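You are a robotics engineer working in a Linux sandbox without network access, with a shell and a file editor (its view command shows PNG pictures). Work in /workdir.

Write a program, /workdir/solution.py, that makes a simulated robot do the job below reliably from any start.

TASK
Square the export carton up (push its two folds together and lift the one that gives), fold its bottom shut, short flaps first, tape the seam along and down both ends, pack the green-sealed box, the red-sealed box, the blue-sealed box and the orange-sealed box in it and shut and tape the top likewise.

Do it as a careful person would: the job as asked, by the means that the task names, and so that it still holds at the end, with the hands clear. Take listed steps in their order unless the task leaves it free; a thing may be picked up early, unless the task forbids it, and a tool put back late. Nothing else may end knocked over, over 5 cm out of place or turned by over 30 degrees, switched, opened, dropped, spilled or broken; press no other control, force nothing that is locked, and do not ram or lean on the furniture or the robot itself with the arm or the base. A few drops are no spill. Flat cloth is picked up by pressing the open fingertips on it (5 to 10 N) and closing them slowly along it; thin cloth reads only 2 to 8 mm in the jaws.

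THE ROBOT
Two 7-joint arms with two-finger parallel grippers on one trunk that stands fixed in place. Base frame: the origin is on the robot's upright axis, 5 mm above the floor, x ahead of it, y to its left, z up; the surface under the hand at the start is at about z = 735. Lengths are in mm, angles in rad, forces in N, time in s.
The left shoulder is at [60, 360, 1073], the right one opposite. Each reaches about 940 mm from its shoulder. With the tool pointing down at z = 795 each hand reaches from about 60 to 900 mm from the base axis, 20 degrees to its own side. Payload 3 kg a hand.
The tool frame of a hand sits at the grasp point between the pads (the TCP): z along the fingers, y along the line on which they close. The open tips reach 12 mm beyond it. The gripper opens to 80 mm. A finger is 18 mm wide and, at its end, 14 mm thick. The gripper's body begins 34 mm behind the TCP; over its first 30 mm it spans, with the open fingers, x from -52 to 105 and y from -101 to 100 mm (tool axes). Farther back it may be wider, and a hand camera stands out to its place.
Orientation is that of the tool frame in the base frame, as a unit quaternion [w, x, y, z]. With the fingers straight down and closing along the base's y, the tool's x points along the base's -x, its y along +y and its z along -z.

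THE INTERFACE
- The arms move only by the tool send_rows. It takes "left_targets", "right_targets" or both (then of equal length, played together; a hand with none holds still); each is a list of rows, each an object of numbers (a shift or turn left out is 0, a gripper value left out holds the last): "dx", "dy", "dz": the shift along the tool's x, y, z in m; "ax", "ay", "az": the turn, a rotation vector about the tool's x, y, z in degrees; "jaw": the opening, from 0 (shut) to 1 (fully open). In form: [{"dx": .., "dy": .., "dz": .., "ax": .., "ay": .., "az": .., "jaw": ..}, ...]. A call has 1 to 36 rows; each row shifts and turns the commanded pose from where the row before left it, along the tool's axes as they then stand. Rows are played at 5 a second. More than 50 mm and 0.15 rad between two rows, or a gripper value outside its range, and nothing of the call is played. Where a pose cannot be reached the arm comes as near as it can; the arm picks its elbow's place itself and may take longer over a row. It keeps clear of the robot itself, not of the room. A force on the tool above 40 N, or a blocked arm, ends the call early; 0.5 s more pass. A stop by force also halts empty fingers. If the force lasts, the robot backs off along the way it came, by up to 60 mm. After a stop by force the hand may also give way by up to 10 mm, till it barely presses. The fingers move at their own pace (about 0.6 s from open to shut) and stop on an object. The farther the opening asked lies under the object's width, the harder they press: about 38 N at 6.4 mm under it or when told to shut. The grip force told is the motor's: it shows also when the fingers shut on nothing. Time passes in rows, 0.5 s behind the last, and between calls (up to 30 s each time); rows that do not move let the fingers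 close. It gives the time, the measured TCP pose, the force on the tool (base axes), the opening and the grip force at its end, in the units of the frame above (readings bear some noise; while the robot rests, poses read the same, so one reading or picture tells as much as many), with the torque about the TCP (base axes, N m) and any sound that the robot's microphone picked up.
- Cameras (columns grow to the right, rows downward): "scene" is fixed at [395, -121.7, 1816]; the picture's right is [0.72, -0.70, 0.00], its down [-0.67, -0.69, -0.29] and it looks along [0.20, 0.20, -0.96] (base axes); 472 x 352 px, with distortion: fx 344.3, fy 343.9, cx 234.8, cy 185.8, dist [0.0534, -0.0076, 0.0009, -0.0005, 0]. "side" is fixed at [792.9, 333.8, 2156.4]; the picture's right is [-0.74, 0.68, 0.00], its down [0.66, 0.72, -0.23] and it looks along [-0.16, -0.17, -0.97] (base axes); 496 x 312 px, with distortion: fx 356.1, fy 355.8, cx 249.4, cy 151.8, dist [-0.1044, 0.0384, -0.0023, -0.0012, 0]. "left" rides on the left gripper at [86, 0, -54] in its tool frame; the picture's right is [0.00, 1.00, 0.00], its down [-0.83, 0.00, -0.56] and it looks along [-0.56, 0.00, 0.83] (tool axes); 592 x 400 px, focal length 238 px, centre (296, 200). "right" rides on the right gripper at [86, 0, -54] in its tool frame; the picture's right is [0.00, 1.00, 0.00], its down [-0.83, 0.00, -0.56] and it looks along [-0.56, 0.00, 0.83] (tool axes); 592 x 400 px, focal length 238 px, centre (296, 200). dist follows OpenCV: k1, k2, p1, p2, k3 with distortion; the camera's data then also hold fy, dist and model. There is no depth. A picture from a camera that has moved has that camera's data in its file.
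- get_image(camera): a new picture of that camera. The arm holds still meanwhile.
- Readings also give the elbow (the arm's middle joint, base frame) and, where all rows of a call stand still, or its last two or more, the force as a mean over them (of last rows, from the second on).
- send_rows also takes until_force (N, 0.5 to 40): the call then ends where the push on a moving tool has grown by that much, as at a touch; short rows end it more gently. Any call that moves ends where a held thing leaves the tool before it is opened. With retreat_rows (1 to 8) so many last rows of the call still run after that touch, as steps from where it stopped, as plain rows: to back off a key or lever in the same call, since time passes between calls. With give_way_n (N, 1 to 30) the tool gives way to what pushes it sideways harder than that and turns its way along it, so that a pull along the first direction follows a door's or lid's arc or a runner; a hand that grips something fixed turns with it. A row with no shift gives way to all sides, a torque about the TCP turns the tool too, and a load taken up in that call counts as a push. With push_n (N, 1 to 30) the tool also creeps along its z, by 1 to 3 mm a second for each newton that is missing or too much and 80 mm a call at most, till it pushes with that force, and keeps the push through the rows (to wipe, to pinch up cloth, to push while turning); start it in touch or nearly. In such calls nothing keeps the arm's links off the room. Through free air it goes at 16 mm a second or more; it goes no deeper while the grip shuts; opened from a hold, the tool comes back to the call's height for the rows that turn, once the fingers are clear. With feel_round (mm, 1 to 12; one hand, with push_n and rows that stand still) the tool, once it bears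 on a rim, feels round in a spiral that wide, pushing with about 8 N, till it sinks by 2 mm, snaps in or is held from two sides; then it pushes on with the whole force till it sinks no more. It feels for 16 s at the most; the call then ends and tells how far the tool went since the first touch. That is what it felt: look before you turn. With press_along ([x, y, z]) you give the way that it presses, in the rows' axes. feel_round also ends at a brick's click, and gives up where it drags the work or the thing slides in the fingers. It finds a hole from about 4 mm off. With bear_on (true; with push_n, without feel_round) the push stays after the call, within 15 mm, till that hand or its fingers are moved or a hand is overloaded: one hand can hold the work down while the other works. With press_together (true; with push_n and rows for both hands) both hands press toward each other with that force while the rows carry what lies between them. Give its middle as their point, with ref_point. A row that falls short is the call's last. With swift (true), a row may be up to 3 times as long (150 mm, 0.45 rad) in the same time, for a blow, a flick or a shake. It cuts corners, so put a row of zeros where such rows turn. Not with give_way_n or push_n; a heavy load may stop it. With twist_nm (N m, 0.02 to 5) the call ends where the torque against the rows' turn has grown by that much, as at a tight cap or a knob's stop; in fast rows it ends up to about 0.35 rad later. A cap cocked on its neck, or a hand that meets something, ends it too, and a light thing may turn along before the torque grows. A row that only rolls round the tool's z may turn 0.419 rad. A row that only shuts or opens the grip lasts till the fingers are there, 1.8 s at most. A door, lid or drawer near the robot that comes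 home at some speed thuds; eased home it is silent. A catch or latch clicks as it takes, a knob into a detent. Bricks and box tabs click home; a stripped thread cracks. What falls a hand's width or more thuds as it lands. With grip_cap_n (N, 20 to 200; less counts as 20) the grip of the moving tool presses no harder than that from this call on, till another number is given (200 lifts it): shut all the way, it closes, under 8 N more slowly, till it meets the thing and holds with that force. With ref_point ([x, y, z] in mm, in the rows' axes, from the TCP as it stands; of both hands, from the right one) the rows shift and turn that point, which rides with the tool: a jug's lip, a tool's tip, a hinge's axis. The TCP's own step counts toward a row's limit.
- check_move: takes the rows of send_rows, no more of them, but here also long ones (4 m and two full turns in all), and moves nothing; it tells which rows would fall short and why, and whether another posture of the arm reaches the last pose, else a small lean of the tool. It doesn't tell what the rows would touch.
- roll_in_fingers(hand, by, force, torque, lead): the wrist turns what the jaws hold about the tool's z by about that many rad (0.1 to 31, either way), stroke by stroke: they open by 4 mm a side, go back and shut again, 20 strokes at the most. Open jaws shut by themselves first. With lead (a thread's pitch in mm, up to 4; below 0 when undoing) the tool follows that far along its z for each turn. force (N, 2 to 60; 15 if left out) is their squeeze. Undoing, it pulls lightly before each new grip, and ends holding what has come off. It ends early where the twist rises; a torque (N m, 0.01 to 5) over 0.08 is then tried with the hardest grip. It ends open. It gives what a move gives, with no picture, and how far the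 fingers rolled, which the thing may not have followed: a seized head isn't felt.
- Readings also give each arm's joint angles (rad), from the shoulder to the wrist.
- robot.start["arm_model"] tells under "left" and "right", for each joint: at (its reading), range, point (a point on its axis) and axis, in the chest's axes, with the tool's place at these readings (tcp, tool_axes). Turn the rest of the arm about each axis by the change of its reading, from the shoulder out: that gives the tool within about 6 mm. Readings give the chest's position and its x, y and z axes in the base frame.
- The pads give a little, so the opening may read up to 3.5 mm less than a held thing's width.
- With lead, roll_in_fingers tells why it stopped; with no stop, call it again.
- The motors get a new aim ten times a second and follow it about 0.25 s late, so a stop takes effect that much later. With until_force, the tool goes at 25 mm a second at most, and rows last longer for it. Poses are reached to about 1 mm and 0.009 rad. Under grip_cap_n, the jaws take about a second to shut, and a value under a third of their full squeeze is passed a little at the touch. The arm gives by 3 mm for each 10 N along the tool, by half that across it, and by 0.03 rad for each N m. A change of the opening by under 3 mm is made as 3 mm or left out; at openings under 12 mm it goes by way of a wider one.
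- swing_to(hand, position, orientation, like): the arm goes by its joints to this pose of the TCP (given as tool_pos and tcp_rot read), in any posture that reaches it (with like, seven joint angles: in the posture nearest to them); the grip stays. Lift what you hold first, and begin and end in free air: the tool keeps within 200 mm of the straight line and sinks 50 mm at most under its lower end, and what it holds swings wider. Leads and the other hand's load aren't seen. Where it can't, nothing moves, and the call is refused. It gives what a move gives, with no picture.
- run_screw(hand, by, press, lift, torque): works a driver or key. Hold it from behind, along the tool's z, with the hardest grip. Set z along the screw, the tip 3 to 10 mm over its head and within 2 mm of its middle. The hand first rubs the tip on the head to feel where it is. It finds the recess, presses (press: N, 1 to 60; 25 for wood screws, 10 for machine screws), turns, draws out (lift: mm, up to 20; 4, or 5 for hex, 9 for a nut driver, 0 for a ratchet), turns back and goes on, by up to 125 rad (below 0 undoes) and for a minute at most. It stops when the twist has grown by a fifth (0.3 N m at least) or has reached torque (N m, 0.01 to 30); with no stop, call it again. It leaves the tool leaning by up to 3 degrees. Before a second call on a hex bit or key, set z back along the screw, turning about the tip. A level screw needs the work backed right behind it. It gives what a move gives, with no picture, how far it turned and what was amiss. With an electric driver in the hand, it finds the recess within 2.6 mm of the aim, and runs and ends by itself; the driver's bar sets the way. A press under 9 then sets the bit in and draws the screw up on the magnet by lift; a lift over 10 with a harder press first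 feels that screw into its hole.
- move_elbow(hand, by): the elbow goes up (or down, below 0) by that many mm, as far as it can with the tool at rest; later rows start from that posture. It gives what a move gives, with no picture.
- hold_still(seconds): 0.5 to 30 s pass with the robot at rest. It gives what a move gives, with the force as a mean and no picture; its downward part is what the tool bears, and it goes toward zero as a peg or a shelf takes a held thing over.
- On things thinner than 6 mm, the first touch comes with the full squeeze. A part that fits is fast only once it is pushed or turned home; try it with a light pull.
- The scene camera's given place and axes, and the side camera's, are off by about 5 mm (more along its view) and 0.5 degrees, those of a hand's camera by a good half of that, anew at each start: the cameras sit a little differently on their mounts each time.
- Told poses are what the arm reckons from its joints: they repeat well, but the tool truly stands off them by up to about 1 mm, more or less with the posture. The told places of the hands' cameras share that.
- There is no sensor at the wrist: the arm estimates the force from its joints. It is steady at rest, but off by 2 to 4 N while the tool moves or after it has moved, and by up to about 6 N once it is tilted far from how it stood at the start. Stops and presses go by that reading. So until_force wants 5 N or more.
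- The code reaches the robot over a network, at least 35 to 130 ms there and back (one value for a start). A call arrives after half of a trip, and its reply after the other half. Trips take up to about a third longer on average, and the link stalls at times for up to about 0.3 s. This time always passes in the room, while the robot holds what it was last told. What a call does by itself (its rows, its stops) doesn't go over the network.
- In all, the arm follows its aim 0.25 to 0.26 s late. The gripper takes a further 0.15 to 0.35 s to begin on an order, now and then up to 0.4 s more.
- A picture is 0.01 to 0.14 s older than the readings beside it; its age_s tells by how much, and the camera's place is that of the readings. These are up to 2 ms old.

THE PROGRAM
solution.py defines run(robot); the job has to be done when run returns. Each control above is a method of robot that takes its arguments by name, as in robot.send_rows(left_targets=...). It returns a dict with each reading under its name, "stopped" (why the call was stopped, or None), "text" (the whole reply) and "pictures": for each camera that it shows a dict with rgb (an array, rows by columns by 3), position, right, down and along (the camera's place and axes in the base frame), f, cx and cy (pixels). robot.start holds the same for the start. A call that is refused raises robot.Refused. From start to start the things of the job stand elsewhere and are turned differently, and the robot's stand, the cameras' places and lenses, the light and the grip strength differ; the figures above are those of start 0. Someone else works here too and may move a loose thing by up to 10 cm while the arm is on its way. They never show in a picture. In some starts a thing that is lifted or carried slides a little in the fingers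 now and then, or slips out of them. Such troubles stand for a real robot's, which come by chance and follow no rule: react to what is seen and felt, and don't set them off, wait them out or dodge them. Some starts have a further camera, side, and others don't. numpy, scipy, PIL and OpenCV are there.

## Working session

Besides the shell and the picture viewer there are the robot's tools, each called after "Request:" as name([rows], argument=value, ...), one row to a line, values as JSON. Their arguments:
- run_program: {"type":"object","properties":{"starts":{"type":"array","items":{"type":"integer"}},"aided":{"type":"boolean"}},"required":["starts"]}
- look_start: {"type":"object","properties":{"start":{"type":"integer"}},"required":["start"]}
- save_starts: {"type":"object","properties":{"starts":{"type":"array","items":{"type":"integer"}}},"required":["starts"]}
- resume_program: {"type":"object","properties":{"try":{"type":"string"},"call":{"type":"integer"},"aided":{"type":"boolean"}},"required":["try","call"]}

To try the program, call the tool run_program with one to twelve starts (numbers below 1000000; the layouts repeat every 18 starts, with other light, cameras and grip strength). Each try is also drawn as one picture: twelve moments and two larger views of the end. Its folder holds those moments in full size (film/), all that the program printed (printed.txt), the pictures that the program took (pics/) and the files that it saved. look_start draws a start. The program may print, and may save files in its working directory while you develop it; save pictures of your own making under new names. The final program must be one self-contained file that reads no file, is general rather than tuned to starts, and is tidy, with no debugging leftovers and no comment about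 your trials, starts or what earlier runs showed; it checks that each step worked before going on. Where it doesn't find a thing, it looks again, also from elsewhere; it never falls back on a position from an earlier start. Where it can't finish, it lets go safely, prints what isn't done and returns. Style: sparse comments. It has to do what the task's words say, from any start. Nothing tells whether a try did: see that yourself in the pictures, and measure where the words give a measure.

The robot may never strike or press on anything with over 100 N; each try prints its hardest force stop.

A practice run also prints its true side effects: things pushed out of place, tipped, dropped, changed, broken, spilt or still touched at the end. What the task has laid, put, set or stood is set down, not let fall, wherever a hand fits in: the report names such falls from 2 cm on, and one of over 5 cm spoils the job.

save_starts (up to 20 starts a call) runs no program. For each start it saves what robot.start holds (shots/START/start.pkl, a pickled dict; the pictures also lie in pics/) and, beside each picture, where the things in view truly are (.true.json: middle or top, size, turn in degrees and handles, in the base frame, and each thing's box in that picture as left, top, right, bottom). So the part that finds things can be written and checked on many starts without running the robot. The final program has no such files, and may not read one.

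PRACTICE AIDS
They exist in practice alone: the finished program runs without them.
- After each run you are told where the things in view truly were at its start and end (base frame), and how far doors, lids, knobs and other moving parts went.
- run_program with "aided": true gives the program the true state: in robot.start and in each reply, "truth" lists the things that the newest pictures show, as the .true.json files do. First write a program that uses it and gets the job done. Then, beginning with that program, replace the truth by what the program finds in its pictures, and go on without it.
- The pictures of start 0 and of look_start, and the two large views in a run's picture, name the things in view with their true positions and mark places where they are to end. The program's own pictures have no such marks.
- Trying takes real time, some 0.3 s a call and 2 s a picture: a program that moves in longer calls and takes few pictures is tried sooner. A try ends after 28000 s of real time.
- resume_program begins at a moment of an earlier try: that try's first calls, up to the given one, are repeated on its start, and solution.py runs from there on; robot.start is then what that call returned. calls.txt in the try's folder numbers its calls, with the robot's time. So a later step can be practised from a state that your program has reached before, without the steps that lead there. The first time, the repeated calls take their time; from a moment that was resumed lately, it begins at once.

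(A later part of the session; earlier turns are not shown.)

Request:
run_program(starts=[18,20,21,22,23,25,26,27,28,29,30,31], aided=true)

```text
start 18: the program ran to its end; ended at 48 s after 29 calls; force stops 0; side effects: none; picture: runs/049_start18/film.png
truly, at the start (base frame, mm): green-sealed box middle [736.0, -183.0, 801.0], turned 87.0 degrees; export carton inside top [621.0, 240.0, 812.0], turned -119.0 degrees; red-sealed box middle [678.0, -178.0, 801.0], turned 87.0 degrees; blue-sealed box middle [620.0, -177.0, 801.0], turned 87.0 degrees; orange-sealed box middle [562.0, -172.0, 801.0], turned 87.0 degrees; ribbed foam stand middle [649.0, -178.0, 751.0], turned 87.0 degrees; export carton back bottom flap middle [510.0, 131.0, 744.0], turned to 0.0 degrees (shut 90.0, open 0.0); export carton right bottom flap middle [499.0, 102.0, 738.0], turned to -0.0 degrees (shut 90.0, open 0.0); export carton front bottom flap middle [582.0, 262.0, 735.0], turned to 0.0 degrees (shut 90.0, open 0.0); export carton left bottom flap middle [600.0, 286.0, 742.0], turned to 0.0 degrees (shut 90.0, open 0.0); export carton back wall middle [609.0, 76.0, 744.0], turned to 178.0 degrees (shut 90.0, open 0.0); export carton right wall middle [595.0, 49.0, 738.0], turned to 2.0 degrees (shut 90.0, open 0.0); export carton left wall middle [696.0, 233.0, 742.0], turned to 2.0 degrees (shut 90.0, open 0.0)
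truly, at the end (base frame, mm): export carton middle [682.0, 207.0, 735.0], turned -119.0 degrees; green-sealed box middle [736.0, -183.0, 801.0], turned 87.0 degrees; export carton inside top [621.0, 240.0, 812.0], turned -119.0 degrees; red-sealed box middle [678.0, -178.0, 801.0], turned 87.0 degrees; blue-sealed box middle [620.0, -177.0, 801.0], turned 87.0 degrees; orange-sealed box middle [562.0, -172.0, 801.0], turned 87.0 degrees; ribbed foam stand middle [649.0, -178.0, 751.0], turned 87.0 degrees; export carton left bottom flap middle [600.0, 286.0, 742.0], turned to 0.0 degrees (shut 90.0, open 0.0); red tape gun middle [667.0, 492.0, 763.0], turned 3.0 degrees; export carton front bottom flap middle [582.0, 262.0, 735.0], turned to 0.0 degrees (shut 90.0, open 0.0)
truly, parts that move: export carton back bottom flap turns from 90 (shut) to 0 (open) degrees: 0 at the start, 0 to 0 on the way, 0 at the end; export carton right bottom flap turns from 90 (shut) to 0 (open) degrees: -0 at the start, -0 to -0 on the way, -0 at the end; export carton front bottom flap turns from 90 (shut) to 0 (open) degrees: 0 at the start, 0 to 0 on the way, 0 at the end; export carton left bottom flap turns from 90 (shut) to 0 (open) degrees: 0 at the start, 0 to 0 on the way, 0 at the end; export carton back wall turns from 90 (shut) to 0 (open) degrees: 178 at the start, 178 to 178 on the way, 178 at the end; export carton right wall turns from 90 (shut) to 0 (open) degrees: 2 at the start, 2 to 2 on the way, 2 at the end; export carton left wall turns from 90 (shut) to 0 (open) degrees: 2 at the start, 2 to 2 on the way, 2 at the end; export carton back top flap turns from 90 (shut) to 0 (open) degrees: 0 at the start, 0 to 0 on the way, 0 at the end

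start 20: the program ran to its end; ended at 48 s after 29 calls; force stops 0; side effects: none; picture: runs/049_start20/film.png
truly, at the start (base frame, mm): green-sealed box middle [384.0, -212.0, 804.0], turned -74.0 degrees; export carton inside top [536.0, 274.0, 815.0], turned -86.0 degrees; red-sealed box middle [440.0, -198.0, 804.0], turned -74.0 degrees; blue-sealed box middle [495.0, -180.0, 804.0], turned -74.0 degrees; orange-sealed box middle [552.0, -166.0, 804.0], turned -74.0 degrees; ribbed foam stand middle [468.0, -188.0, 754.0], turned -74.0 degrees; export carton back bottom flap middle [501.0, 122.0, 748.0], turned to 0.0 degrees (shut 90.0, open 0.0); export carton back wall middle [614.0, 129.0, 748.0], turned to 178.0 degrees (shut 90.0, open 0.0); export carton front bottom flap middle [492.0, 271.0, 738.0], turned to 0.0 degrees (shut 90.0, open 0.0); export carton left bottom flap middle [494.0, 301.0, 745.0], turned to 0.0 degrees (shut 90.0, open 0.0); export carton right bottom flap middle [507.0, 92.0, 741.0], turned to -0.0 degrees (shut 90.0, open 0.0); export carton left wall middle [603.0, 308.0, 745.0], turned to 2.0 degrees (shut 90.0, open 0.0); export carton right wall middle [616.0, 98.0, 741.0], turned to 2.0 degrees (shut 90.0, open 0.0); export carton back top flap middle [728.0, 136.0, 748.0], turned to 0.0 degrees (shut 90.0, open 0.0); export carton left top flap middle [713.0, 315.0, 745.0], turned to 0.0 degrees (shut 90.0, open 0.0); export carton front top flap middle [719.0, 285.0, 738.0], turned to 0.0 degrees (shut 90.0, open 0.0)
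truly, at the end (base frame, mm): export carton middle [605.0, 278.0, 738.0], turned -86.0 degrees; green-sealed box middle [384.0, -212.0, 804.0], turned -74.0 degrees; export carton inside top [536.0, 274.0, 815.0], turned -86.0 degrees; red-sealed box middle [440.0, -198.0, 804.0], turned -74.0 degrees; blue-sealed box middle [495.0, -180.0, 804.0], turned -74.0 degrees; orange-sealed box middle [552.0, -166.0, 804.0], turned -74.0 degrees; ribbed foam stand middle [468.0, -188.0, 754.0], turned -74.0 degrees; red tape gun middle [575.0, 516.0, 766.0], turned -12.0 degrees; export carton left bottom flap middle [494.0, 301.0, 745.0], turned to 0.0 degrees (shut 90.0, open 0.0); export carton front bottom flap middle [492.0, 271.0, 738.0], turned to 0.0 degrees (shut 90.0, open 0.0); export carton left wall middle [603.0, 308.0, 745.0], turned to 2.0 degrees (shut 90.0, open 0.0); export carton left top flap middle [713.0, 315.0, 745.0], turned to 0.0 degrees (shut 90.0, open 0.0)
truly, parts that move: export carton back bottom flap turns from 90 (shut) to 0 (open) degrees: 0 at the start, 0 to 0 on the way, 0 at the end; export carton back wall turns from 90 (shut) to 0 (open) degrees: 178 at the start, 178 to 178 on the way, 178 at the end; export carton front bottom flap turns from 90 (shut) to 0 (open) degrees: 0 at the start, 0 to 0 on the way, 0 at the end; export carton left bottom flap turns from 90 (shut) to 0 (open) degrees: 0 at the start, 0 to 0 on the way, 0 at the end; export carton right bottom flap turns from 90 (shut) to 0 (open) degrees: -0 at the start, -0 to -0 on the way, -0 at the end; export carton left wall turns from 90 (shut) to 0 (open) degrees: 2 at the start, 2 to 2 on the way, 2 at the end; export carton right wall turns from 90 (shut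) to 0 (open) degrees: 2 at the start, 2 to 2 on the way, 2 at the end; export carton back top flap turns from 90 (shut) to 0 (open) degrees: 0 at the start, 0 to 0 on the way, 0 at the end

start 21: the program ran to its end; ended at 45 s after 29 calls; force stops 0; side effects: none; picture: runs/049_start21/film.png
truly, at the start (base frame, mm): green-sealed box middle [578.0, -248.0, 803.0], turned -39.0 degrees; export carton inside top [527.0, 258.0, 814.0], turned -102.0 degrees; red-sealed box middle [616.0, -204.0, 803.0], turned -39.0 degrees; blue-sealed box middle [652.0, -158.0, 803.0], turned -39.0 degrees; orange-sealed box middle [690.0, -114.0, 803.0], turned -39.0 degrees; ribbed foam stand middle [633.0, -181.0, 753.0], turned -39.0 degrees; export carton back wall middle [563.0, 97.0, 747.0], turned to 178.0 degrees (shut 90.0, open 0.0); export carton back bottom flap middle [452.0, 121.0, 747.0], turned to 0.0 degrees (shut 90.0, open 0.0); export carton front bottom flap middle [483.0, 267.0, 738.0], turned to 0.0 degrees (shut 90.0, open 0.0); export carton left wall middle [601.0, 273.0, 744.0], turned to 2.0 degrees (shut 90.0, open 0.0); export carton left bottom flap middle [494.0, 296.0, 744.0], turned to 0.0 degrees (shut 90.0, open 0.0); export carton right wall middle [557.0, 67.0, 740.0], turned to 2.0 degrees (shut 90.0, open 0.0); export carton back top flap middle [674.0, 73.0, 747.0], turned to 0.0 degrees (shut 90.0, open 0.0); export carton left top flap middle [709.0, 250.0, 744.0], turned to 0.0 degrees (shut 90.0, open 0.0); export carton front top flap middle [706.0, 219.0, 738.0], turned to 0.0 degrees (shut 90.0, open 0.0); red tape gun middle [529.0, 484.0, 765.0], turned 15.0 degrees
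truly, at the end (base frame, mm): export carton middle [595.0, 243.0, 738.0], turned -102.0 degrees; green-sealed box middle [578.0, -248.0, 803.0], turned -39.0 degrees; export carton inside top [527.0, 258.0, 814.0], turned -102.0 degrees; red-sealed box middle [616.0, -204.0, 803.0], turned -39.0 degrees; blue-sealed box middle [652.0, -158.0, 803.0], turned -39.0 degrees; orange-sealed box middle [690.0, -114.0, 803.0], turned -39.0 degrees; red tape gun middle [529.0, 484.0, 765.0], turned 15.0 degrees; export carton left bottom flap middle [494.0, 296.0, 744.0], turned to 0.0 degrees (shut 90.0, open 0.0); ribbed foam stand middle [633.0, -181.0, 753.0], turned -39.0 degrees; export carton front bottom flap middle [483.0, 267.0, 738.0], turned to 0.0 degrees (shut 90.0, open 0.0); export carton left wall middle [601.0, 273.0, 744.0], turned to 2.0 degrees (shut 90.0, open 0.0)
truly, parts that move: export carton back wall turns from 90 (shut) to 0 (open) degrees: 178 at the start, 178 to 178 on the way, 178 at the end; export carton back bottom flap turns from 90 (shut) to 0 (open) degrees: 0 at the start, 0 to 0 on the way, 0 at the end; export carton front bottom flap turns from 90 (shut) to 0 (open) degrees: 0 at the start, 0 to 0 on the way, 0 at the end; export carton left wall turns from 90 (shut) to 0 (open) degrees: 2 at the start, 2 to 2 on the way, 2 at the end; export carton left bottom flap turns from 90 (shut) to 0 (open) degrees: 0 at the start, 0 to 0 on the way, 0 at the end; export carton right wall turns from 90 (shut) to 0 (open) degrees: 2 at the start, 2 to 2 on the way, 2 at the end; export carton back top flap turns from 90 (shut) to 0 (open) degrees: 0 at the start, 0 to 0 on the way, 0 at the end; export carton left top flap turns from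 90 (shut) to 0 (open) degrees: 0 at the start, 0 to 0 on the way, 0 at the end

start 22: the program ran to its end; ended at 51 s after 29 calls; force stops 0; side effects: none; picture: runs/049_start22/film.png
truly, at the start (base frame, mm): green-sealed box middle [700.0, -342.0, 799.0], turned 34.0 degrees; export carton inside top [524.0, 155.0, 810.0], turned -155.0 degrees; red-sealed box middle [670.0, -293.0, 799.0], turned 34.0 degrees; blue-sealed box middle [636.0, -246.0, 799.0], turned 34.0 degrees; orange-sealed box middle [606.0, -196.0, 799.0], turned 34.0 degrees; export carton left wall middle [581.0, 104.0, 740.0], turned to 2.0 degrees (shut 90.0, open 0.0); ribbed foam stand middle [652.0, -270.0, 749.0], turned 34.0 degrees; export carton left bottom flap middle [534.0, 204.0, 740.0], turned to 0.0 degrees (shut 90.0, open 0.0); export carton front bottom flap middle [505.0, 195.0, 733.0], turned to 0.0 degrees (shut 90.0, open 0.0); export carton left top flap middle [627.0, 5.0, 740.0], turned to 0.0 degrees (shut 90.0, open 0.0); export carton front top flap middle [601.0, -12.0, 733.0], turned to 0.0 degrees (shut 90.0, open 0.0); red tape gun middle [660.0, 407.0, 761.0], turned 15.0 degrees; carton leaflet middle [943.0, 44.0, 864.0], turned -100.0 degrees; export carton back wall middle [417.0, 29.0, 742.0], turned to 178.0 degrees (shut 90.0, open 0.0); export carton back bottom flap middle [369.0, 132.0, 742.0], turned to 0.0 degrees (shut 90.0, open 0.0); export carton back top flap middle [465.0, -75.0, 742.0], turned to 0.0 degrees (shut 90.0, open 0.0)
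truly, at the end (base frame, mm): export carton middle [553.0, 92.0, 733.0], turned -155.0 degrees; green-sealed box middle [700.0, -342.0, 799.0], turned 34.0 degrees; export carton inside top [524.0, 155.0, 810.0], turned -155.0 degrees; red-sealed box middle [670.0, -293.0, 799.0], turned 34.0 degrees; blue-sealed box middle [636.0, -246.0, 799.0], turned 34.0 degrees; orange-sealed box middle [606.0, -196.0, 799.0], turned 34.0 degrees; export carton back top flap middle [465.0, -75.0, 742.0], turned to 0.0 degrees (shut 90.0, open 0.0); ribbed foam stand middle [652.0, -270.0, 749.0], turned 34.0 degrees; export carton right top flap middle [436.0, -84.0, 736.0], turned to -0.0 degrees (shut 90.0, open 0.0); red tape gun middle [660.0, 407.0, 761.0], turned 15.0 degrees; export carton left bottom flap middle [534.0, 204.0, 740.0], turned to 0.0 degrees (shut 90.0, open 0.0); export carton front bottom flap middle [505.0, 195.0, 733.0], turned to 0.0 degrees (shut 90.0, open 0.0); export carton front top flap middle [601.0, -12.0, 733.0], turned to 0.0 degrees (shut 90.0, open 0.0); export carton back wall middle [417.0, 29.0, 742.0], turned to 178.0 degrees (shut 90.0, open 0.0); export carton right wall middle [390.0, 16.0, 736.0], turned to 2.0 degrees (shut 90.0, open 0.0)
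truly, parts that move: export carton left wall turns from 90 (shut) to 0 (open) degrees: 2 at the start, 2 to 2 on the way, 2 at the end; export carton left bottom flap turns from 90 (shut) to 0 (open) degrees: 0 at the start, 0 to 0 on the way, 0 at the end; export carton front bottom flap turns from 90 (shut) to 0 (open) degrees: 0 at the start, 0 to 0 on the way, 0 at the end; export carton left top flap turns from 90 (shut) to 0 (open) degrees: 0 at the start, 0 to 0 on the way, 0 at the end; export carton front top flap turns from 90 (shut) to 0 (open) degrees: 0 at the start, 0 to 0 on the way, 0 at the end; export carton back wall turns from 90 (shut) to 0 (open) degrees: 178 at the start, 178 to 178 on the way, 178 at the end; export carton back bottom flap turns from 90 (shut) to 0 (open) degrees: 0 at the start, 0 to 0 on the way, 0 at the end; export carton back top flap turns from 90 (shut) to 0 (open) degrees: 0 at the start, 0 to 0 on the way, 0 at the end

start 23: the program ran to its end; ended at 46 s after 29 calls; force stops 0; side effects: none; picture: runs/049_start23/film.png
truly, at the start (base frame, mm): green-sealed box middle [642.0, -140.0, 799.0], turned 147.0 degrees; export carton inside top [571.0, 282.0, 810.0], turned -100.0 degrees; red-sealed box middle [608.0, -188.0, 799.0], turned 147.0 degrees; blue-sealed box middle [578.0, -238.0, 799.0], turned 147.0 degrees; orange-sealed box middle [545.0, -285.0, 799.0], turned 147.0 degrees; export carton back bottom flap middle [500.0, 142.0, 742.0], turned to 0.0 degrees (shut 90.0, open 0.0); export carton back wall middle [612.0, 122.0, 742.0], turned to 178.0 degrees (shut 90.0, open 0.0); ribbed foam stand middle [594.0, -213.0, 749.0], turned 147.0 degrees; export carton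 front bottom flap middle [528.0, 290.0, 733.0], turned to 0.0 degrees (shut 90.0, open 0.0); export carton left bottom flap middle [537.0, 319.0, 740.0], turned to 0.0 degrees (shut 90.0, open 0.0); export carton right bottom flap middle [499.0, 112.0, 736.0], turned to -0.0 degrees (shut 90.0, open 0.0); export carton left wall middle [645.0, 299.0, 740.0], turned to 2.0 degrees (shut 90.0, open 0.0); export carton right wall middle [607.0, 92.0, 736.0], turned to 2.0 degrees (shut 90.0, open 0.0); export carton back top flap middle [724.0, 101.0, 742.0], turned to 0.0 degrees (shut 90.0, open 0.0); export carton left top flap middle [753.0, 279.0, 740.0], turned to 0.0 degrees (shut 90.0, open 0.0); export carton front top flap middle [751.0, 248.0, 733.0], turned to 0.0 degrees (shut 90.0, open 0.0)
truly, at the end (base frame, mm): export carton middle [640.0, 269.0, 733.0], turned -100.0 degrees; green-sealed box middle [642.0, -140.0, 799.0], turned 147.0 degrees; export carton inside top [571.0, 282.0, 810.0], turned -100.0 degrees; red-sealed box middle [608.0, -188.0, 799.0], turned 147.0 degrees; blue-sealed box middle [578.0, -238.0, 799.0], turned 147.0 degrees; orange-sealed box middle [545.0, -285.0, 799.0], turned 147.0 degrees; ribbed foam stand middle [594.0, -213.0, 749.0], turned 147.0 degrees; export carton left bottom flap middle [537.0, 319.0, 740.0], turned to 0.0 degrees (shut 90.0, open 0.0); export carton front bottom flap middle [528.0, 290.0, 733.0], turned to 0.0 degrees (shut 90.0, open 0.0); red tape gun middle [656.0, 533.0, 761.0], turned 20.0 degrees; export carton left wall middle [645.0, 299.0, 740.0], turned to 2.0 degrees (shut 90.0, open 0.0)
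truly, parts that move: export carton back bottom flap turns from 90 (shut) to 0 (open) degrees: 0 at the start, 0 to 0 on the way, 0 at the end; export carton back wall turns from 90 (shut) to 0 (open) degrees: 178 at the start, 178 to 178 on the way, 178 at the end; export carton front bottom flap turns from 90 (shut) to 0 (open) degrees: 0 at the start, 0 to 0 on the way, 0 at the end; export carton left bottom flap turns from 90 (shut) to 0 (open) degrees: 0 at the start, 0 to 0 on the way, 0 at the end; export carton right bottom flap turns from 90 (shut) to 0 (open) degrees: -0 at the start, -0 to -0 on the way, -0 at the end; export carton left wall turns from 90 (shut) to 0 (open) degrees: 2 at the start, 2 to 2 on the way, 2 at the end; export carton right wall turns from 90 (shut) to 0 (open) degrees: 2 at the start, 2 to 2 on the way, 2 at the end; export carton back top flap turns from 90 (shut) to 0 (open) degrees: 0 at the start, 0 to 0 on the way, 0 at the end

start 25: the program ran to its end; ended at 48 s after 29 calls; force stops 0; side effects: none; picture: runs/049_start25/film.png
truly, at the start (base frame, mm): green-sealed box middle [684.0, -241.0, 806.0], turned 103.0 degrees; export carton inside top [646.0, 157.0, 817.0], turned 166.0 degrees; red-sealed box middle [627.0, -252.0, 806.0], turned 103.0 degrees; blue-sealed box middle [571.0, -267.0, 806.0], turned 103.0 degrees; orange-sealed box middle [514.0, -277.0, 806.0], turned 103.0 degrees; ribbed foam stand middle [599.0, -260.0, 756.0], turned 103.0 degrees; export carton back bottom flap middle [512.0, 237.0, 750.0], turned to 0.0 degrees (shut 90.0, open 0.0); export carton back wall middle [484.0, 127.0, 750.0], turned to 178.0 degrees (shut 90.0, open 0.0); export carton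 front bottom flap middle [657.0, 200.0, 741.0], turned to 0.0 degrees (shut 90.0, open 0.0); export carton back top flap middle [456.0, 17.0, 750.0], turned to 0.0 degrees (shut 90.0, open 0.0); export carton left bottom flap middle [685.0, 189.0, 747.0], turned to 0.0 degrees (shut 90.0, open 0.0); export carton left wall middle [658.0, 83.0, 747.0], turned to 2.0 degrees (shut 90.0, open 0.0); export carton right top flap middle [427.0, 28.0, 743.0], turned to -0.0 degrees (shut 90.0, open 0.0); red tape gun middle [573.0, 388.0, 768.0], turned 17.0 degrees; export carton front top flap middle [601.0, -20.0, 741.0], turned to 0.0 degrees (shut 90.0, open 0.0)
truly, at the end (base frame, mm): green-sealed box middle [684.0, -241.0, 806.0], turned 103.0 degrees; export carton inside top [646.0, 157.0, 817.0], turned 166.0 degrees; red-sealed box middle [627.0, -252.0, 806.0], turned 103.0 degrees; blue-sealed box middle [571.0, -267.0, 806.0], turned 103.0 degrees; orange-sealed box middle [514.0, -277.0, 806.0], turned 103.0 degrees; red tape gun middle [573.0, 388.0, 768.0], turned 17.0 degrees; ribbed foam stand middle [599.0, -260.0, 756.0], turned 103.0 degrees; export carton back bottom flap middle [512.0, 237.0, 750.0], turned to 0.0 degrees (shut 90.0, open 0.0); export carton back top flap middle [456.0, 17.0, 750.0], turned to 0.0 degrees (shut 90.0, open 0.0); export carton front top flap middle [601.0, -20.0, 741.0], turned to 0.0 degrees (shut 90.0, open 0.0); export carton left top flap middle [631.0, -24.0, 747.0], turned to 0.0 degrees (shut 90.0, open 0.0)
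truly, parts that move: export carton back bottom flap turns from 90 (shut) to 0 (open) degrees: 0 at the start, 0 to 0 on the way, 0 at the end; export carton back wall turns from 90 (shut) to 0 (open) degrees: 178 at the start, 178 to 178 on the way, 178 at the end; export carton front bottom flap turns from 90 (shut) to 0 (open) degrees: 0 at the start, 0 to 0 on the way, 0 at the end; export carton back top flap turns from 90 (shut) to 0 (open) degrees: 0 at the start, 0 to 0 on the way, 0 at the end; export carton left bottom flap turns from 90 (shut) to 0 (open) degrees: 0 at the start, 0 to 0 on the way, 0 at the end; export carton left wall turns from 90 (shut) to 0 (open) degrees: 2 at the start, 2 to 2 on the way, 2 at the end; export carton right top flap turns from 90 (shut) to 0 (open) degrees: -0 at the start, -0 to -0 on the way, -0 at the end; export carton front top flap turns from 90 (shut) to 0 (open) degrees: 0 at the start, 0 to 0 on the way, 0 at the end

start 26: the program ran to its end; ended at 48 s after 29 calls; force stops 0; side effects: none; picture: runs/049_start26/film.png
truly, at the start (base frame, mm): green-sealed box middle [700.0, -84.0, 816.0], turned 167.0 degrees; export carton inside top [590.0, 284.0, 827.0], turned -116.0 degrees; red-sealed box middle [684.0, -140.0, 816.0], turned 167.0 degrees; blue-sealed box middle [673.0, -197.0, 816.0], turned 167.0 degrees; orange-sealed box middle [658.0, -253.0, 816.0], turned 167.0 degrees; ribbed foam stand middle [680.0, -169.0, 765.0], turned 167.0 degrees; export carton back bottom flap middle [485.0, 168.0, 759.0], turned to 0.0 degrees (shut 90.0, open 0.0); export carton front bottom flap middle [550.0, 303.0, 750.0], turned to 0.0 degrees (shut 90.0, open 0.0); export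 carton left bottom flap middle [567.0, 328.0, 757.0], turned to 0.0 degrees (shut 90.0, open 0.0); export carton right bottom flap middle [476.0, 139.0, 753.0], turned to -0.0 degrees (shut 90.0, open 0.0); export carton back wall middle [588.0, 118.0, 759.0], turned to 178.0 degrees (shut 90.0, open 0.0); export carton left wall middle [666.0, 281.0, 757.0], turned to 2.0 degrees (shut 90.0, open 0.0); export carton right wall middle [575.0, 91.0, 753.0], turned to 2.0 degrees (shut 90.0, open 0.0)
truly, at the end (base frame, mm): export carton middle [653.0, 253.0, 750.0], turned -116.0 degrees; green-sealed box middle [700.0, -84.0, 816.0], turned 167.0 degrees; export carton inside top [590.0, 284.0, 827.0], turned -116.0 degrees; red-sealed box middle [684.0, -140.0, 816.0], turned 167.0 degrees; blue-sealed box middle [673.0, -197.0, 816.0], turned 167.0 degrees; orange-sealed box middle [658.0, -253.0, 816.0], turned 167.0 degrees; export carton left bottom flap middle [567.0, 328.0, 757.0], turned to 0.0 degrees (shut 90.0, open 0.0); export carton front bottom flap middle [550.0, 303.0, 750.0], turned to 0.0 degrees (shut 90.0, open 0.0); ribbed foam stand middle [680.0, -169.0, 765.0], turned 167.0 degrees; export carton left wall middle [666.0, 281.0, 757.0], turned to 2.0 degrees (shut 90.0, open 0.0); export carton back bottom flap middle [485.0, 168.0, 759.0], turned to 0.0 degrees (shut 90.0, open 0.0); red tape gun middle [710.0, 557.0, 777.0], turned 7.0 degrees
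truly, parts that move: export carton back bottom flap turns from 90 (shut) to 0 (open) degrees: 0 at the start, 0 to 0 on the way, 0 at the end; export carton front bottom flap turns from 90 (shut) to 0 (open) degrees: 0 at the start, 0 to 0 on the way, 0 at the end; export carton left bottom flap turns from 90 (shut) to 0 (open) degrees: 0 at the start, 0 to 0 on the way, 0 at the end; export carton right bottom flap turns from 90 (shut) to 0 (open) degrees: -0 at the start, -0 to -0 on the way, -0 at the end; export carton back wall turns from 90 (shut) to 0 (open) degrees: 178 at the start, 178 to 178 on the way, 178 at the end; export carton left wall turns from 90 (shut) to 0 (open) degrees: 2 at the start, 2 to 2 on the way, 2 at the end; export carton right wall turns from 90 (shut) to 0 (open) degrees: 2 at the start, 2 to 2 on the way, 2 at the end; export carton back top flap turns from 90 (shut) to 0 (open) degrees: 0 at the start, 0 to 0 on the way, 0 at the end

start 27: the program crashed; ended at 35 s after 24 calls; force stops 0; side effects: none; picture: runs/049_start27/film.png
truly, at the start (base frame, mm): green-sealed box middle [757.0, -89.0, 815.0], turned -164.0 degrees; export carton inside top [470.0, 300.0, 826.0], turned -124.0 degrees; red-sealed box middle [770.0, -145.0, 815.0], turned -164.0 degrees; blue-sealed box middle [788.0, -200.0, 815.0], turned -164.0 degrees; orange-sealed box middle [802.0, -257.0, 815.0], turned -164.0 degrees; export carton left wall middle [545.0, 286.0, 756.0], turned to 2.0 degrees (shut 90.0, open 0.0); export carton left top flap middle [636.0, 225.0, 756.0], turned to 0.0 degrees (shut 90.0, open 0.0); export carton front top flap middle [622.0, 198.0, 749.0], turned to 0.0 degrees (shut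 90.0, open 0.0); export carton back wall middle [444.0, 137.0, 758.0], turned to 178.0 degrees (shut 90.0, open 0.0); export carton right top flap middle [519.0, 50.0, 752.0], turned to -0.0 degrees (shut 90.0, open 0.0); export carton left bottom flap middle [453.0, 347.0, 756.0], turned to 0.0 degrees (shut 90.0, open 0.0); export carton front bottom flap middle [433.0, 324.0, 749.0], turned to 0.0 degrees (shut 90.0, open 0.0); export carton back top flap middle [539.0, 73.0, 758.0], turned to 0.0 degrees (shut 90.0, open 0.0); export carton right wall middle [427.0, 111.0, 752.0], turned to 2.0 degrees (shut 90.0, open 0.0); export carton back bottom flap middle [350.0, 200.0, 758.0], turned to 0.0 degrees (shut 90.0, open 0.0); ribbed foam stand middle [780.0, -172.0, 765.0], turned -164.0 degrees
truly, at the end (base frame, mm): green-sealed box middle [757.0, -89.0, 815.0], turned -164.0 degrees; export carton inside top [470.0, 300.0, 826.0], turned -124.0 degrees; red-sealed box middle [770.0, -145.0, 815.0], turned -164.0 degrees; blue-sealed box middle [788.0, -200.0, 815.0], turned -164.0 degrees; orange-sealed box middle [802.0, -257.0, 815.0], turned -164.0 degrees; export carton left bottom flap middle [453.0, 347.0, 756.0], turned to 0.0 degrees (shut 90.0, open 0.0); export carton front bottom flap middle [433.0, 324.0, 749.0], turned to 0.0 degrees (shut 90.0, open 0.0); export carton left wall middle [545.0, 286.0, 756.0], turned to 2.0 degrees (shut 90.0, open 0.0); red tape gun middle [691.0, 525.0, 777.0], turned -9.0 degrees
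truly, parts that move: export carton left wall turns from 90 (shut) to 0 (open) degrees: 2 at the start, 2 to 2 on the way, 2 at the end; export carton left top flap turns from 90 (shut) to 0 (open) degrees: 0 at the start, 0 to 0 on the way, 0 at the end; export carton front top flap turns from 90 (shut) to 0 (open) degrees: 0 at the start, 0 to 0 on the way, 0 at the end; export carton back wall turns from 90 (shut) to 0 (open) degrees: 178 at the start, 178 to 178 on the way, 178 at the end; export carton right top flap turns from 90 (shut) to 0 (open) degrees: -0 at the start, -0 to -0 on the way, -0 at the end; export carton left bottom flap turns from 90 (shut) to 0 (open) degrees: 0 at the start, 0 to 0 on the way, 0 at the end; export carton front bottom flap turns from 90 (shut) to 0 (open) degrees: 0 at the start, 0 to 0 on the way, 0 at the end; export carton back top flap turns from 90 (shut) to 0 (open) degrees: 0 at the start, 0 to 0 on the way, 0 at the end
Traceback (most recent call last):
  File "solution.py", line 81, in run
    try: main(robot,b)
         ~~~~^^^^^^^^^
  File "solution.py", line 173, in main
    g=[v for n,v in TT.items() if 'gun' in n][0]; G0=rot(Z,g['yaw'])
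      ~~~~~~~~~~~~~~~~~~~~~~~~~~~~~~~~~~~~~~~^^^
IndexError: list index out of range

start 28: the program crashed; ended at 39 s after 24 calls; force stops 0; side effects: none; picture: runs/049_start28/film.png
truly, at the start (base frame, mm): green-sealed box middle [745.0, -106.0, 816.0], turned -148.0 degrees; export carton inside top [678.0, 229.0, 828.0], turned -149.0 degrees; red-sealed box middle [774.0, -156.0, 816.0], turned -148.0 degrees; blue-sealed box middle [807.0, -204.0, 816.0], turned -148.0 degrees; orange-sealed box middle [836.0, -254.0, 816.0], turned -148.0 degrees; export carton back bottom flap middle [527.0, 190.0, 760.0], turned to 0.0 degrees (shut 90.0, open 0.0); export carton right bottom flap middle [503.0, 171.0, 754.0], turned to -0.0 degrees (shut 90.0, open 0.0); export carton front bottom flap middle [656.0, 267.0, 751.0], turned to 0.0 degrees (shut 90.0, open 0.0); export carton left bottom flap middle [684.0, 279.0, 757.0], turned to 0.0 degrees (shut 90.0, open 0.0); export carton back wall middle [586.0, 92.0, 760.0], turned to 178.0 degrees (shut 90.0, open 0.0); export carton right wall middle [560.0, 77.0, 754.0], turned to 2.0 degrees (shut 90.0, open 0.0); export carton left wall middle [740.0, 185.0, 757.0], turned to 2.0 degrees (shut 90.0, open 0.0); export carton back top flap middle [644.0, -5.0, 760.0], turned to 0.0 degrees (shut 90.0, open 0.0); export carton right top flap middle [616.0, -18.0, 754.0], turned to -0.0 degrees (shut 90.0, open 0.0); export carton front top flap middle [773.0, 72.0, 751.0], turned to 0.0 degrees (shut 90.0, open 0.0); export carton left top flap middle [797.0, 90.0, 757.0], turned to 0.0 degrees (shut 90.0, open 0.0)
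truly, at the end (base frame, mm): green-sealed box middle [745.0, -106.0, 816.0], turned -148.0 degrees; export carton inside top [678.0, 229.0, 828.0], turned -149.0 degrees; red-sealed box middle [774.0, -156.0, 816.0], turned -148.0 degrees; blue-sealed box middle [807.0, -204.0, 816.0], turned -148.0 degrees; orange-sealed box middle [836.0, -254.0, 816.0], turned -148.0 degrees
truly, parts that move: export carton back bottom flap turns from 90 (shut) to 0 (open) degrees: 0 at the start, 0 to 0 on the way, 0 at the end; export carton right bottom flap turns from 90 (shut) to 0 (open) degrees: -0 at the start, -0 to -0 on the way, -0 at the end; export carton front bottom flap turns from 90 (shut) to 0 (open) degrees: 0 at the start, 0 to 0 on the way, 0 at the end; export carton left bottom flap turns from 90 (shut) to 0 (open) degrees: 0 at the start, 0 to 0 on the way, 0 at the end; export carton back wall turns from 90 (shut) to 0 (open) degrees: 178 at the start, 178 to 178 on the way, 178 at the end; export carton right wall turns from 90 (shut) to 0 (open) degrees: 2 at the start, 2 to 2 on the way, 2 at the end; export carton left wall turns from 90 (shut) to 0 (open) degrees: 2 at the start, 2 to 2 on the way, 2 at the end; export carton back top flap turns from 90 (shut) to 0 (open) degrees: 0 at the start, 0 to 0 on the way, 0 at the end
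Traceback (most recent call last):
  File "solution.py", line 81, in run
    try: main(robot,b)
         ~~~~^^^^^^^^^
  File "solution.py", line 173, in main
    g=[v for n,v in TT.items() if 'gun' in n][0]; G0=rot(Z,g['yaw'])
      ~~~~~~~~~~~~~~~~~~~~~~~~~~~~~~~~~~~~~~~^^^
IndexError: list index out of range

start 29: the program ran to its end; ended at 46 s after 29 calls; force stops 0; side effects: none; picture: runs/049_start29/film.png
truly, at the start (base frame, mm): green-sealed box middle [574.0, -50.0, 811.0], turned -149.0 degrees; export carton inside top [523.0, 294.0, 823.0], turned -87.0 degrees; red-sealed box middle [602.0, -100.0, 811.0], turned -149.0 degrees; blue-sealed box middle [634.0, -149.0, 811.0], turned -149.0 degrees; orange-sealed box middle [662.0, -200.0, 811.0], turned -149.0 degrees; ribbed foam stand middle [619.0, -124.0, 761.0], turned -149.0 degrees; export carton left bottom flap middle [481.0, 322.0, 753.0], turned to 0.0 degrees (shut 90.0, open 0.0); export carton left wall middle [591.0, 327.0, 753.0], turned to 2.0 degrees (shut 90.0, open 0.0); export carton front bottom flap middle [479.0, 291.0, 746.0], turned to 0.0 degrees (shut 90.0, open 0.0); export carton left top flap middle [701.0, 332.0, 753.0], turned to 0.0 degrees (shut 90.0, open 0.0); export carton front top flap middle [706.0, 302.0, 746.0], turned to 0.0 degrees (shut 90.0, open 0.0); export carton back bottom flap middle [486.0, 142.0, 755.0], turned to 0.0 degrees (shut 90.0, open 0.0); export carton back wall middle [600.0, 147.0, 755.0], turned to 178.0 degrees (shut 90.0, open 0.0)
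truly, at the end (base frame, mm): export carton middle [593.0, 297.0, 746.0], turned -87.0 degrees; green-sealed box middle [574.0, -50.0, 811.0], turned -149.0 degrees; export carton inside top [523.0, 294.0, 823.0], turned -87.0 degrees; red-sealed box middle [602.0, -100.0, 811.0], turned -149.0 degrees; blue-sealed box middle [634.0, -149.0, 811.0], turned -149.0 degrees; orange-sealed box middle [662.0, -200.0, 811.0], turned -149.0 degrees; export carton left bottom flap middle [481.0, 322.0, 753.0], turned to 0.0 degrees (shut 90.0, open 0.0); export carton left wall middle [591.0, 327.0, 753.0], turned to 2.0 degrees (shut 90.0, open 0.0); export carton front bottom flap middle [479.0, 291.0, 746.0], turned to 0.0 degrees (shut 90.0, open 0.0); ribbed foam stand middle [619.0, -124.0, 761.0], turned -149.0 degrees; red tape gun middle [565.0, 633.0, 773.0], turned 18.0 degrees; export carton left top flap middle [701.0, 332.0, 753.0], turned to 0.0 degrees (shut 90.0, open 0.0); export carton front top flap middle [706.0, 302.0, 746.0], turned to 0.0 degrees (shut 90.0, open 0.0); export carton back bottom flap middle [486.0, 142.0, 755.0], turned to 0.0 degrees (shut 90.0, open 0.0)
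truly, parts that move: export carton left bottom flap turns from 90 (shut) to 0 (open) degrees: 0 at the start, 0 to 0 on the way, 0 at the end; export carton left wall turns from 90 (shut) to 0 (open) degrees: 2 at the start, 2 to 2 on the way, 2 at the end; export carton front bottom flap turns from 90 (shut) to 0 (open) degrees: 0 at the start, 0 to 0 on the way, 0 at the end; export carton left top flap turns from 90 (shut) to 0 (open) degrees: 0 at the start, 0 to 0 on the way, 0 at the end; export carton front top flap turns from 90 (shut) to 0 (open) degrees: 0 at the start, 0 to 0 on the way, 0 at the end; export carton back bottom flap turns from 90 (shut) to 0 (open) degrees: 0 at the start, 0 to 0 on the way, 0 at the end; export carton back wall turns from 90 (shut) to 0 (open) degrees: 178 at the start, 178 to 178 on the way, 178 at the end; export carton right bottom flap turns from 90 (shut) to 0 (open) degrees: -0 at the start, -0 to -0 on the way, -0 at the end

start 30: the program ran to its end; ended at 49 s after 29 calls; force stops 0; side effects: none; picture: runs/049_start30/film.png
truly, at the start (base frame, mm): green-sealed box middle [789.0, -220.0, 806.0], turned 12.0 degrees; export carton inside top [542.0, 374.0, 818.0], turned -164.0 degrees; red-sealed box middle [779.0, -163.0, 806.0], turned 12.0 degrees; blue-sealed box middle [765.0, -107.0, 806.0], turned 12.0 degrees; orange-sealed box middle [755.0, -50.0, 806.0], turned 12.0 degrees; export carton left wall middle [590.0, 315.0, 747.0], turned to 2.0 degrees (shut 90.0, open 0.0); export carton left bottom flap middle [560.0, 421.0, 747.0], turned to 0.0 degrees (shut 90.0, open 0.0); export carton back wall middle [417.0, 266.0, 750.0], turned to 178.0 degrees (shut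 90.0, open 0.0); export carton front bottom flap middle [530.0, 417.0, 741.0], turned to 0.0 degrees (shut 90.0, open 0.0); export carton back bottom flap middle [386.0, 376.0, 750.0], turned to 0.0 degrees (shut 90.0, open 0.0); export carton left top flap middle [620.0, 210.0, 747.0], turned to 0.0 degrees (shut 90.0, open 0.0); export carton front top flap middle [592.0, 198.0, 741.0], turned to 0.0 degrees (shut 90.0, open 0.0); export carton right wall middle [388.0, 258.0, 743.0], turned to 2.0 degrees (shut 90.0, open 0.0); export carton back top flap middle [448.0, 157.0, 750.0], turned to 0.0 degrees (shut 90.0, open 0.0); export carton right top flap middle [418.0, 152.0, 743.0], turned to -0.0 degrees (shut 90.0, open 0.0); ribbed foam stand middle [771.0, -135.0, 756.0], turned 12.0 degrees
truly, at the end (base frame, mm): export carton middle [561.0, 307.0, 741.0], turned -164.0 degrees; green-sealed box middle [789.0, -220.0, 806.0], turned 12.0 degrees; export carton inside top [542.0, 374.0, 818.0], turned -164.0 degrees; red-sealed box middle [779.0, -163.0, 806.0], turned 12.0 degrees; blue-sealed box middle [765.0, -107.0, 806.0], turned 12.0 degrees; orange-sealed box middle [755.0, -50.0, 806.0], turned 12.0 degrees; export carton left bottom flap middle [560.0, 421.0, 747.0], turned to 0.0 degrees (shut 90.0, open 0.0); export carton front bottom flap middle [530.0, 417.0, 741.0], turned to 0.0 degrees (shut 90.0, open 0.0); export carton back bottom flap middle [386.0, 376.0, 750.0], turned to 0.0 degrees (shut 90.0, open 0.0); export carton left wall middle [590.0, 315.0, 747.0], turned to 2.0 degrees (shut 90.0, open 0.0); export carton back wall middle [417.0, 266.0, 750.0], turned to 178.0 degrees (shut 90.0, open 0.0); export carton right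 wall middle [388.0, 258.0, 743.0], turned to 2.0 degrees (shut 90.0, open 0.0); red tape gun middle [662.0, 577.0, 768.0], turned 7.0 degrees; export carton left top flap middle [620.0, 210.0, 747.0], turned to 0.0 degrees (shut 90.0, open 0.0); export carton front top flap middle [592.0, 198.0, 741.0], turned to 0.0 degrees (shut 90.0, open 0.0); export carton back top flap middle [448.0, 157.0, 750.0], turned to 0.0 degrees (shut 90.0, open 0.0)
truly, parts that move: export carton left wall turns from 90 (shut) to 0 (open) degrees: 2 at the start, 2 to 2 on the way, 2 at the end; export carton left bottom flap turns from 90 (shut) to 0 (open) degrees: 0 at the start, 0 to 0 on the way, 0 at the end; export carton back wall turns from 90 (shut) to 0 (open) degrees: 178 at the start, 178 to 178 on the way, 178 at the end; export carton front bottom flap turns from 90 (shut) to 0 (open) degrees: 0 at the start, 0 to 0 on the way, 0 at the end; export carton back bottom flap turns from 90 (shut) to 0 (open) degrees: 0 at the start, 0 to 0 on the way, 0 at the end; export carton left top flap turns from 90 (shut) to 0 (open) degrees: 0 at the start, 0 to 0 on the way, 0 at the end; export carton front top flap turns from 90 (shut) to 0 (open) degrees: 0 at the start, 0 to 0 on the way, 0 at the end; export carton right wall turns from 90 (shut) to 0 (open) degrees: 2 at the start, 2 to 2 on the way, 2 at the end

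start 31: the program ran to its end; ended at 51 s after 29 calls; force stops 0; side effects: none; picture: runs/049_start31/film.png
truly, at the start (base frame, mm): green-sealed box middle [616.0, -224.0, 803.0], turned 15.0 degrees; export carton inside top [741.0, 217.0, 814.0], turned 178.0 degrees; red-sealed box middle [603.0, -168.0, 803.0], turned 15.0 degrees; blue-sealed box middle [586.0, -112.0, 803.0], turned 15.0 degrees; orange-sealed box middle [573.0, -56.0, 803.0], turned 15.0 degrees; export carton back bottom flap middle [593.0, 266.0, 746.0], turned to 0.0 degrees (shut 90.0, open 0.0); export carton back wall middle [589.0, 152.0, 746.0], turned to 178.0 degrees (shut 90.0, open 0.0); export carton right wall middle [559.0, 153.0, 740.0], turned to 2.0 degrees (shut 90.0, open 0.0); export carton front bottom flap middle [743.0, 261.0, 737.0], turned to 0.0 degrees (shut 90.0, open 0.0); export carton left bottom flap middle [773.0, 256.0, 744.0], turned to 0.0 degrees (shut 90.0, open 0.0); ribbed foam stand middle [594.0, -140.0, 752.0], turned 15.0 degrees; export carton left wall middle [769.0, 146.0, 744.0], turned to 2.0 degrees (shut 90.0, open 0.0); export carton back top flap middle [586.0, 38.0, 746.0], turned to 0.0 degrees (shut 90.0, open 0.0); export carton front top flap middle [736.0, 34.0, 737.0], turned to 0.0 degrees (shut 90.0, open 0.0); export carton left top flap middle [766.0, 37.0, 744.0], turned to 0.0 degrees (shut 90.0, open 0.0); red tape gun middle [791.0, 467.0, 764.0], turned 18.0 degrees
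truly, at the end (base frame, mm): green-sealed box middle [616.0, -224.0, 803.0], turned 15.0 degrees; export carton inside top [741.0, 217.0, 814.0], turned 178.0 degrees; red-sealed box middle [603.0, -168.0, 803.0], turned 15.0 degrees; blue-sealed box middle [586.0, -112.0, 803.0], turned 15.0 degrees; orange-sealed box middle [573.0, -56.0, 803.0], turned 15.0 degrees; ribbed foam stand middle [594.0, -140.0, 752.0], turned 15.0 degrees; export carton back bottom flap middle [593.0, 266.0, 746.0], turned to 0.0 degrees (shut 90.0, open 0.0)
truly, parts that move: export carton back bottom flap turns from 90 (shut) to 0 (open) degrees: 0 at the start, 0 to 0 on the way, 0 at the end; export carton back wall turns from 90 (shut) to 0 (open) degrees: 178 at the start, 178 to 178 on the way, 178 at the end; export carton right wall turns from 90 (shut) to 0 (open) degrees: 2 at the start, 2 to 2 on the way, 2 at the end; export carton front bottom flap turns from 90 (shut) to 0 (open) degrees: 0 at the start, 0 to 0 on the way, 0 at the end; export carton left bottom flap turns from 90 (shut) to 0 (open) degrees: 0 at the start, 0 to 0 on the way, 0 at the end; export carton left wall turns from 90 (shut) to 0 (open) degrees: 2 at the start, 2 to 2 on the way, 2 at the end; export carton back top flap turns from 90 (shut) to 0 (open) degrees: 0 at the start, 0 to 0 on the way, 0 at the end; export carton front top flap turns from 90 (shut) to 0 (open) degrees: 0 at the start, 0 to 0 on the way, 0 at the end
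```

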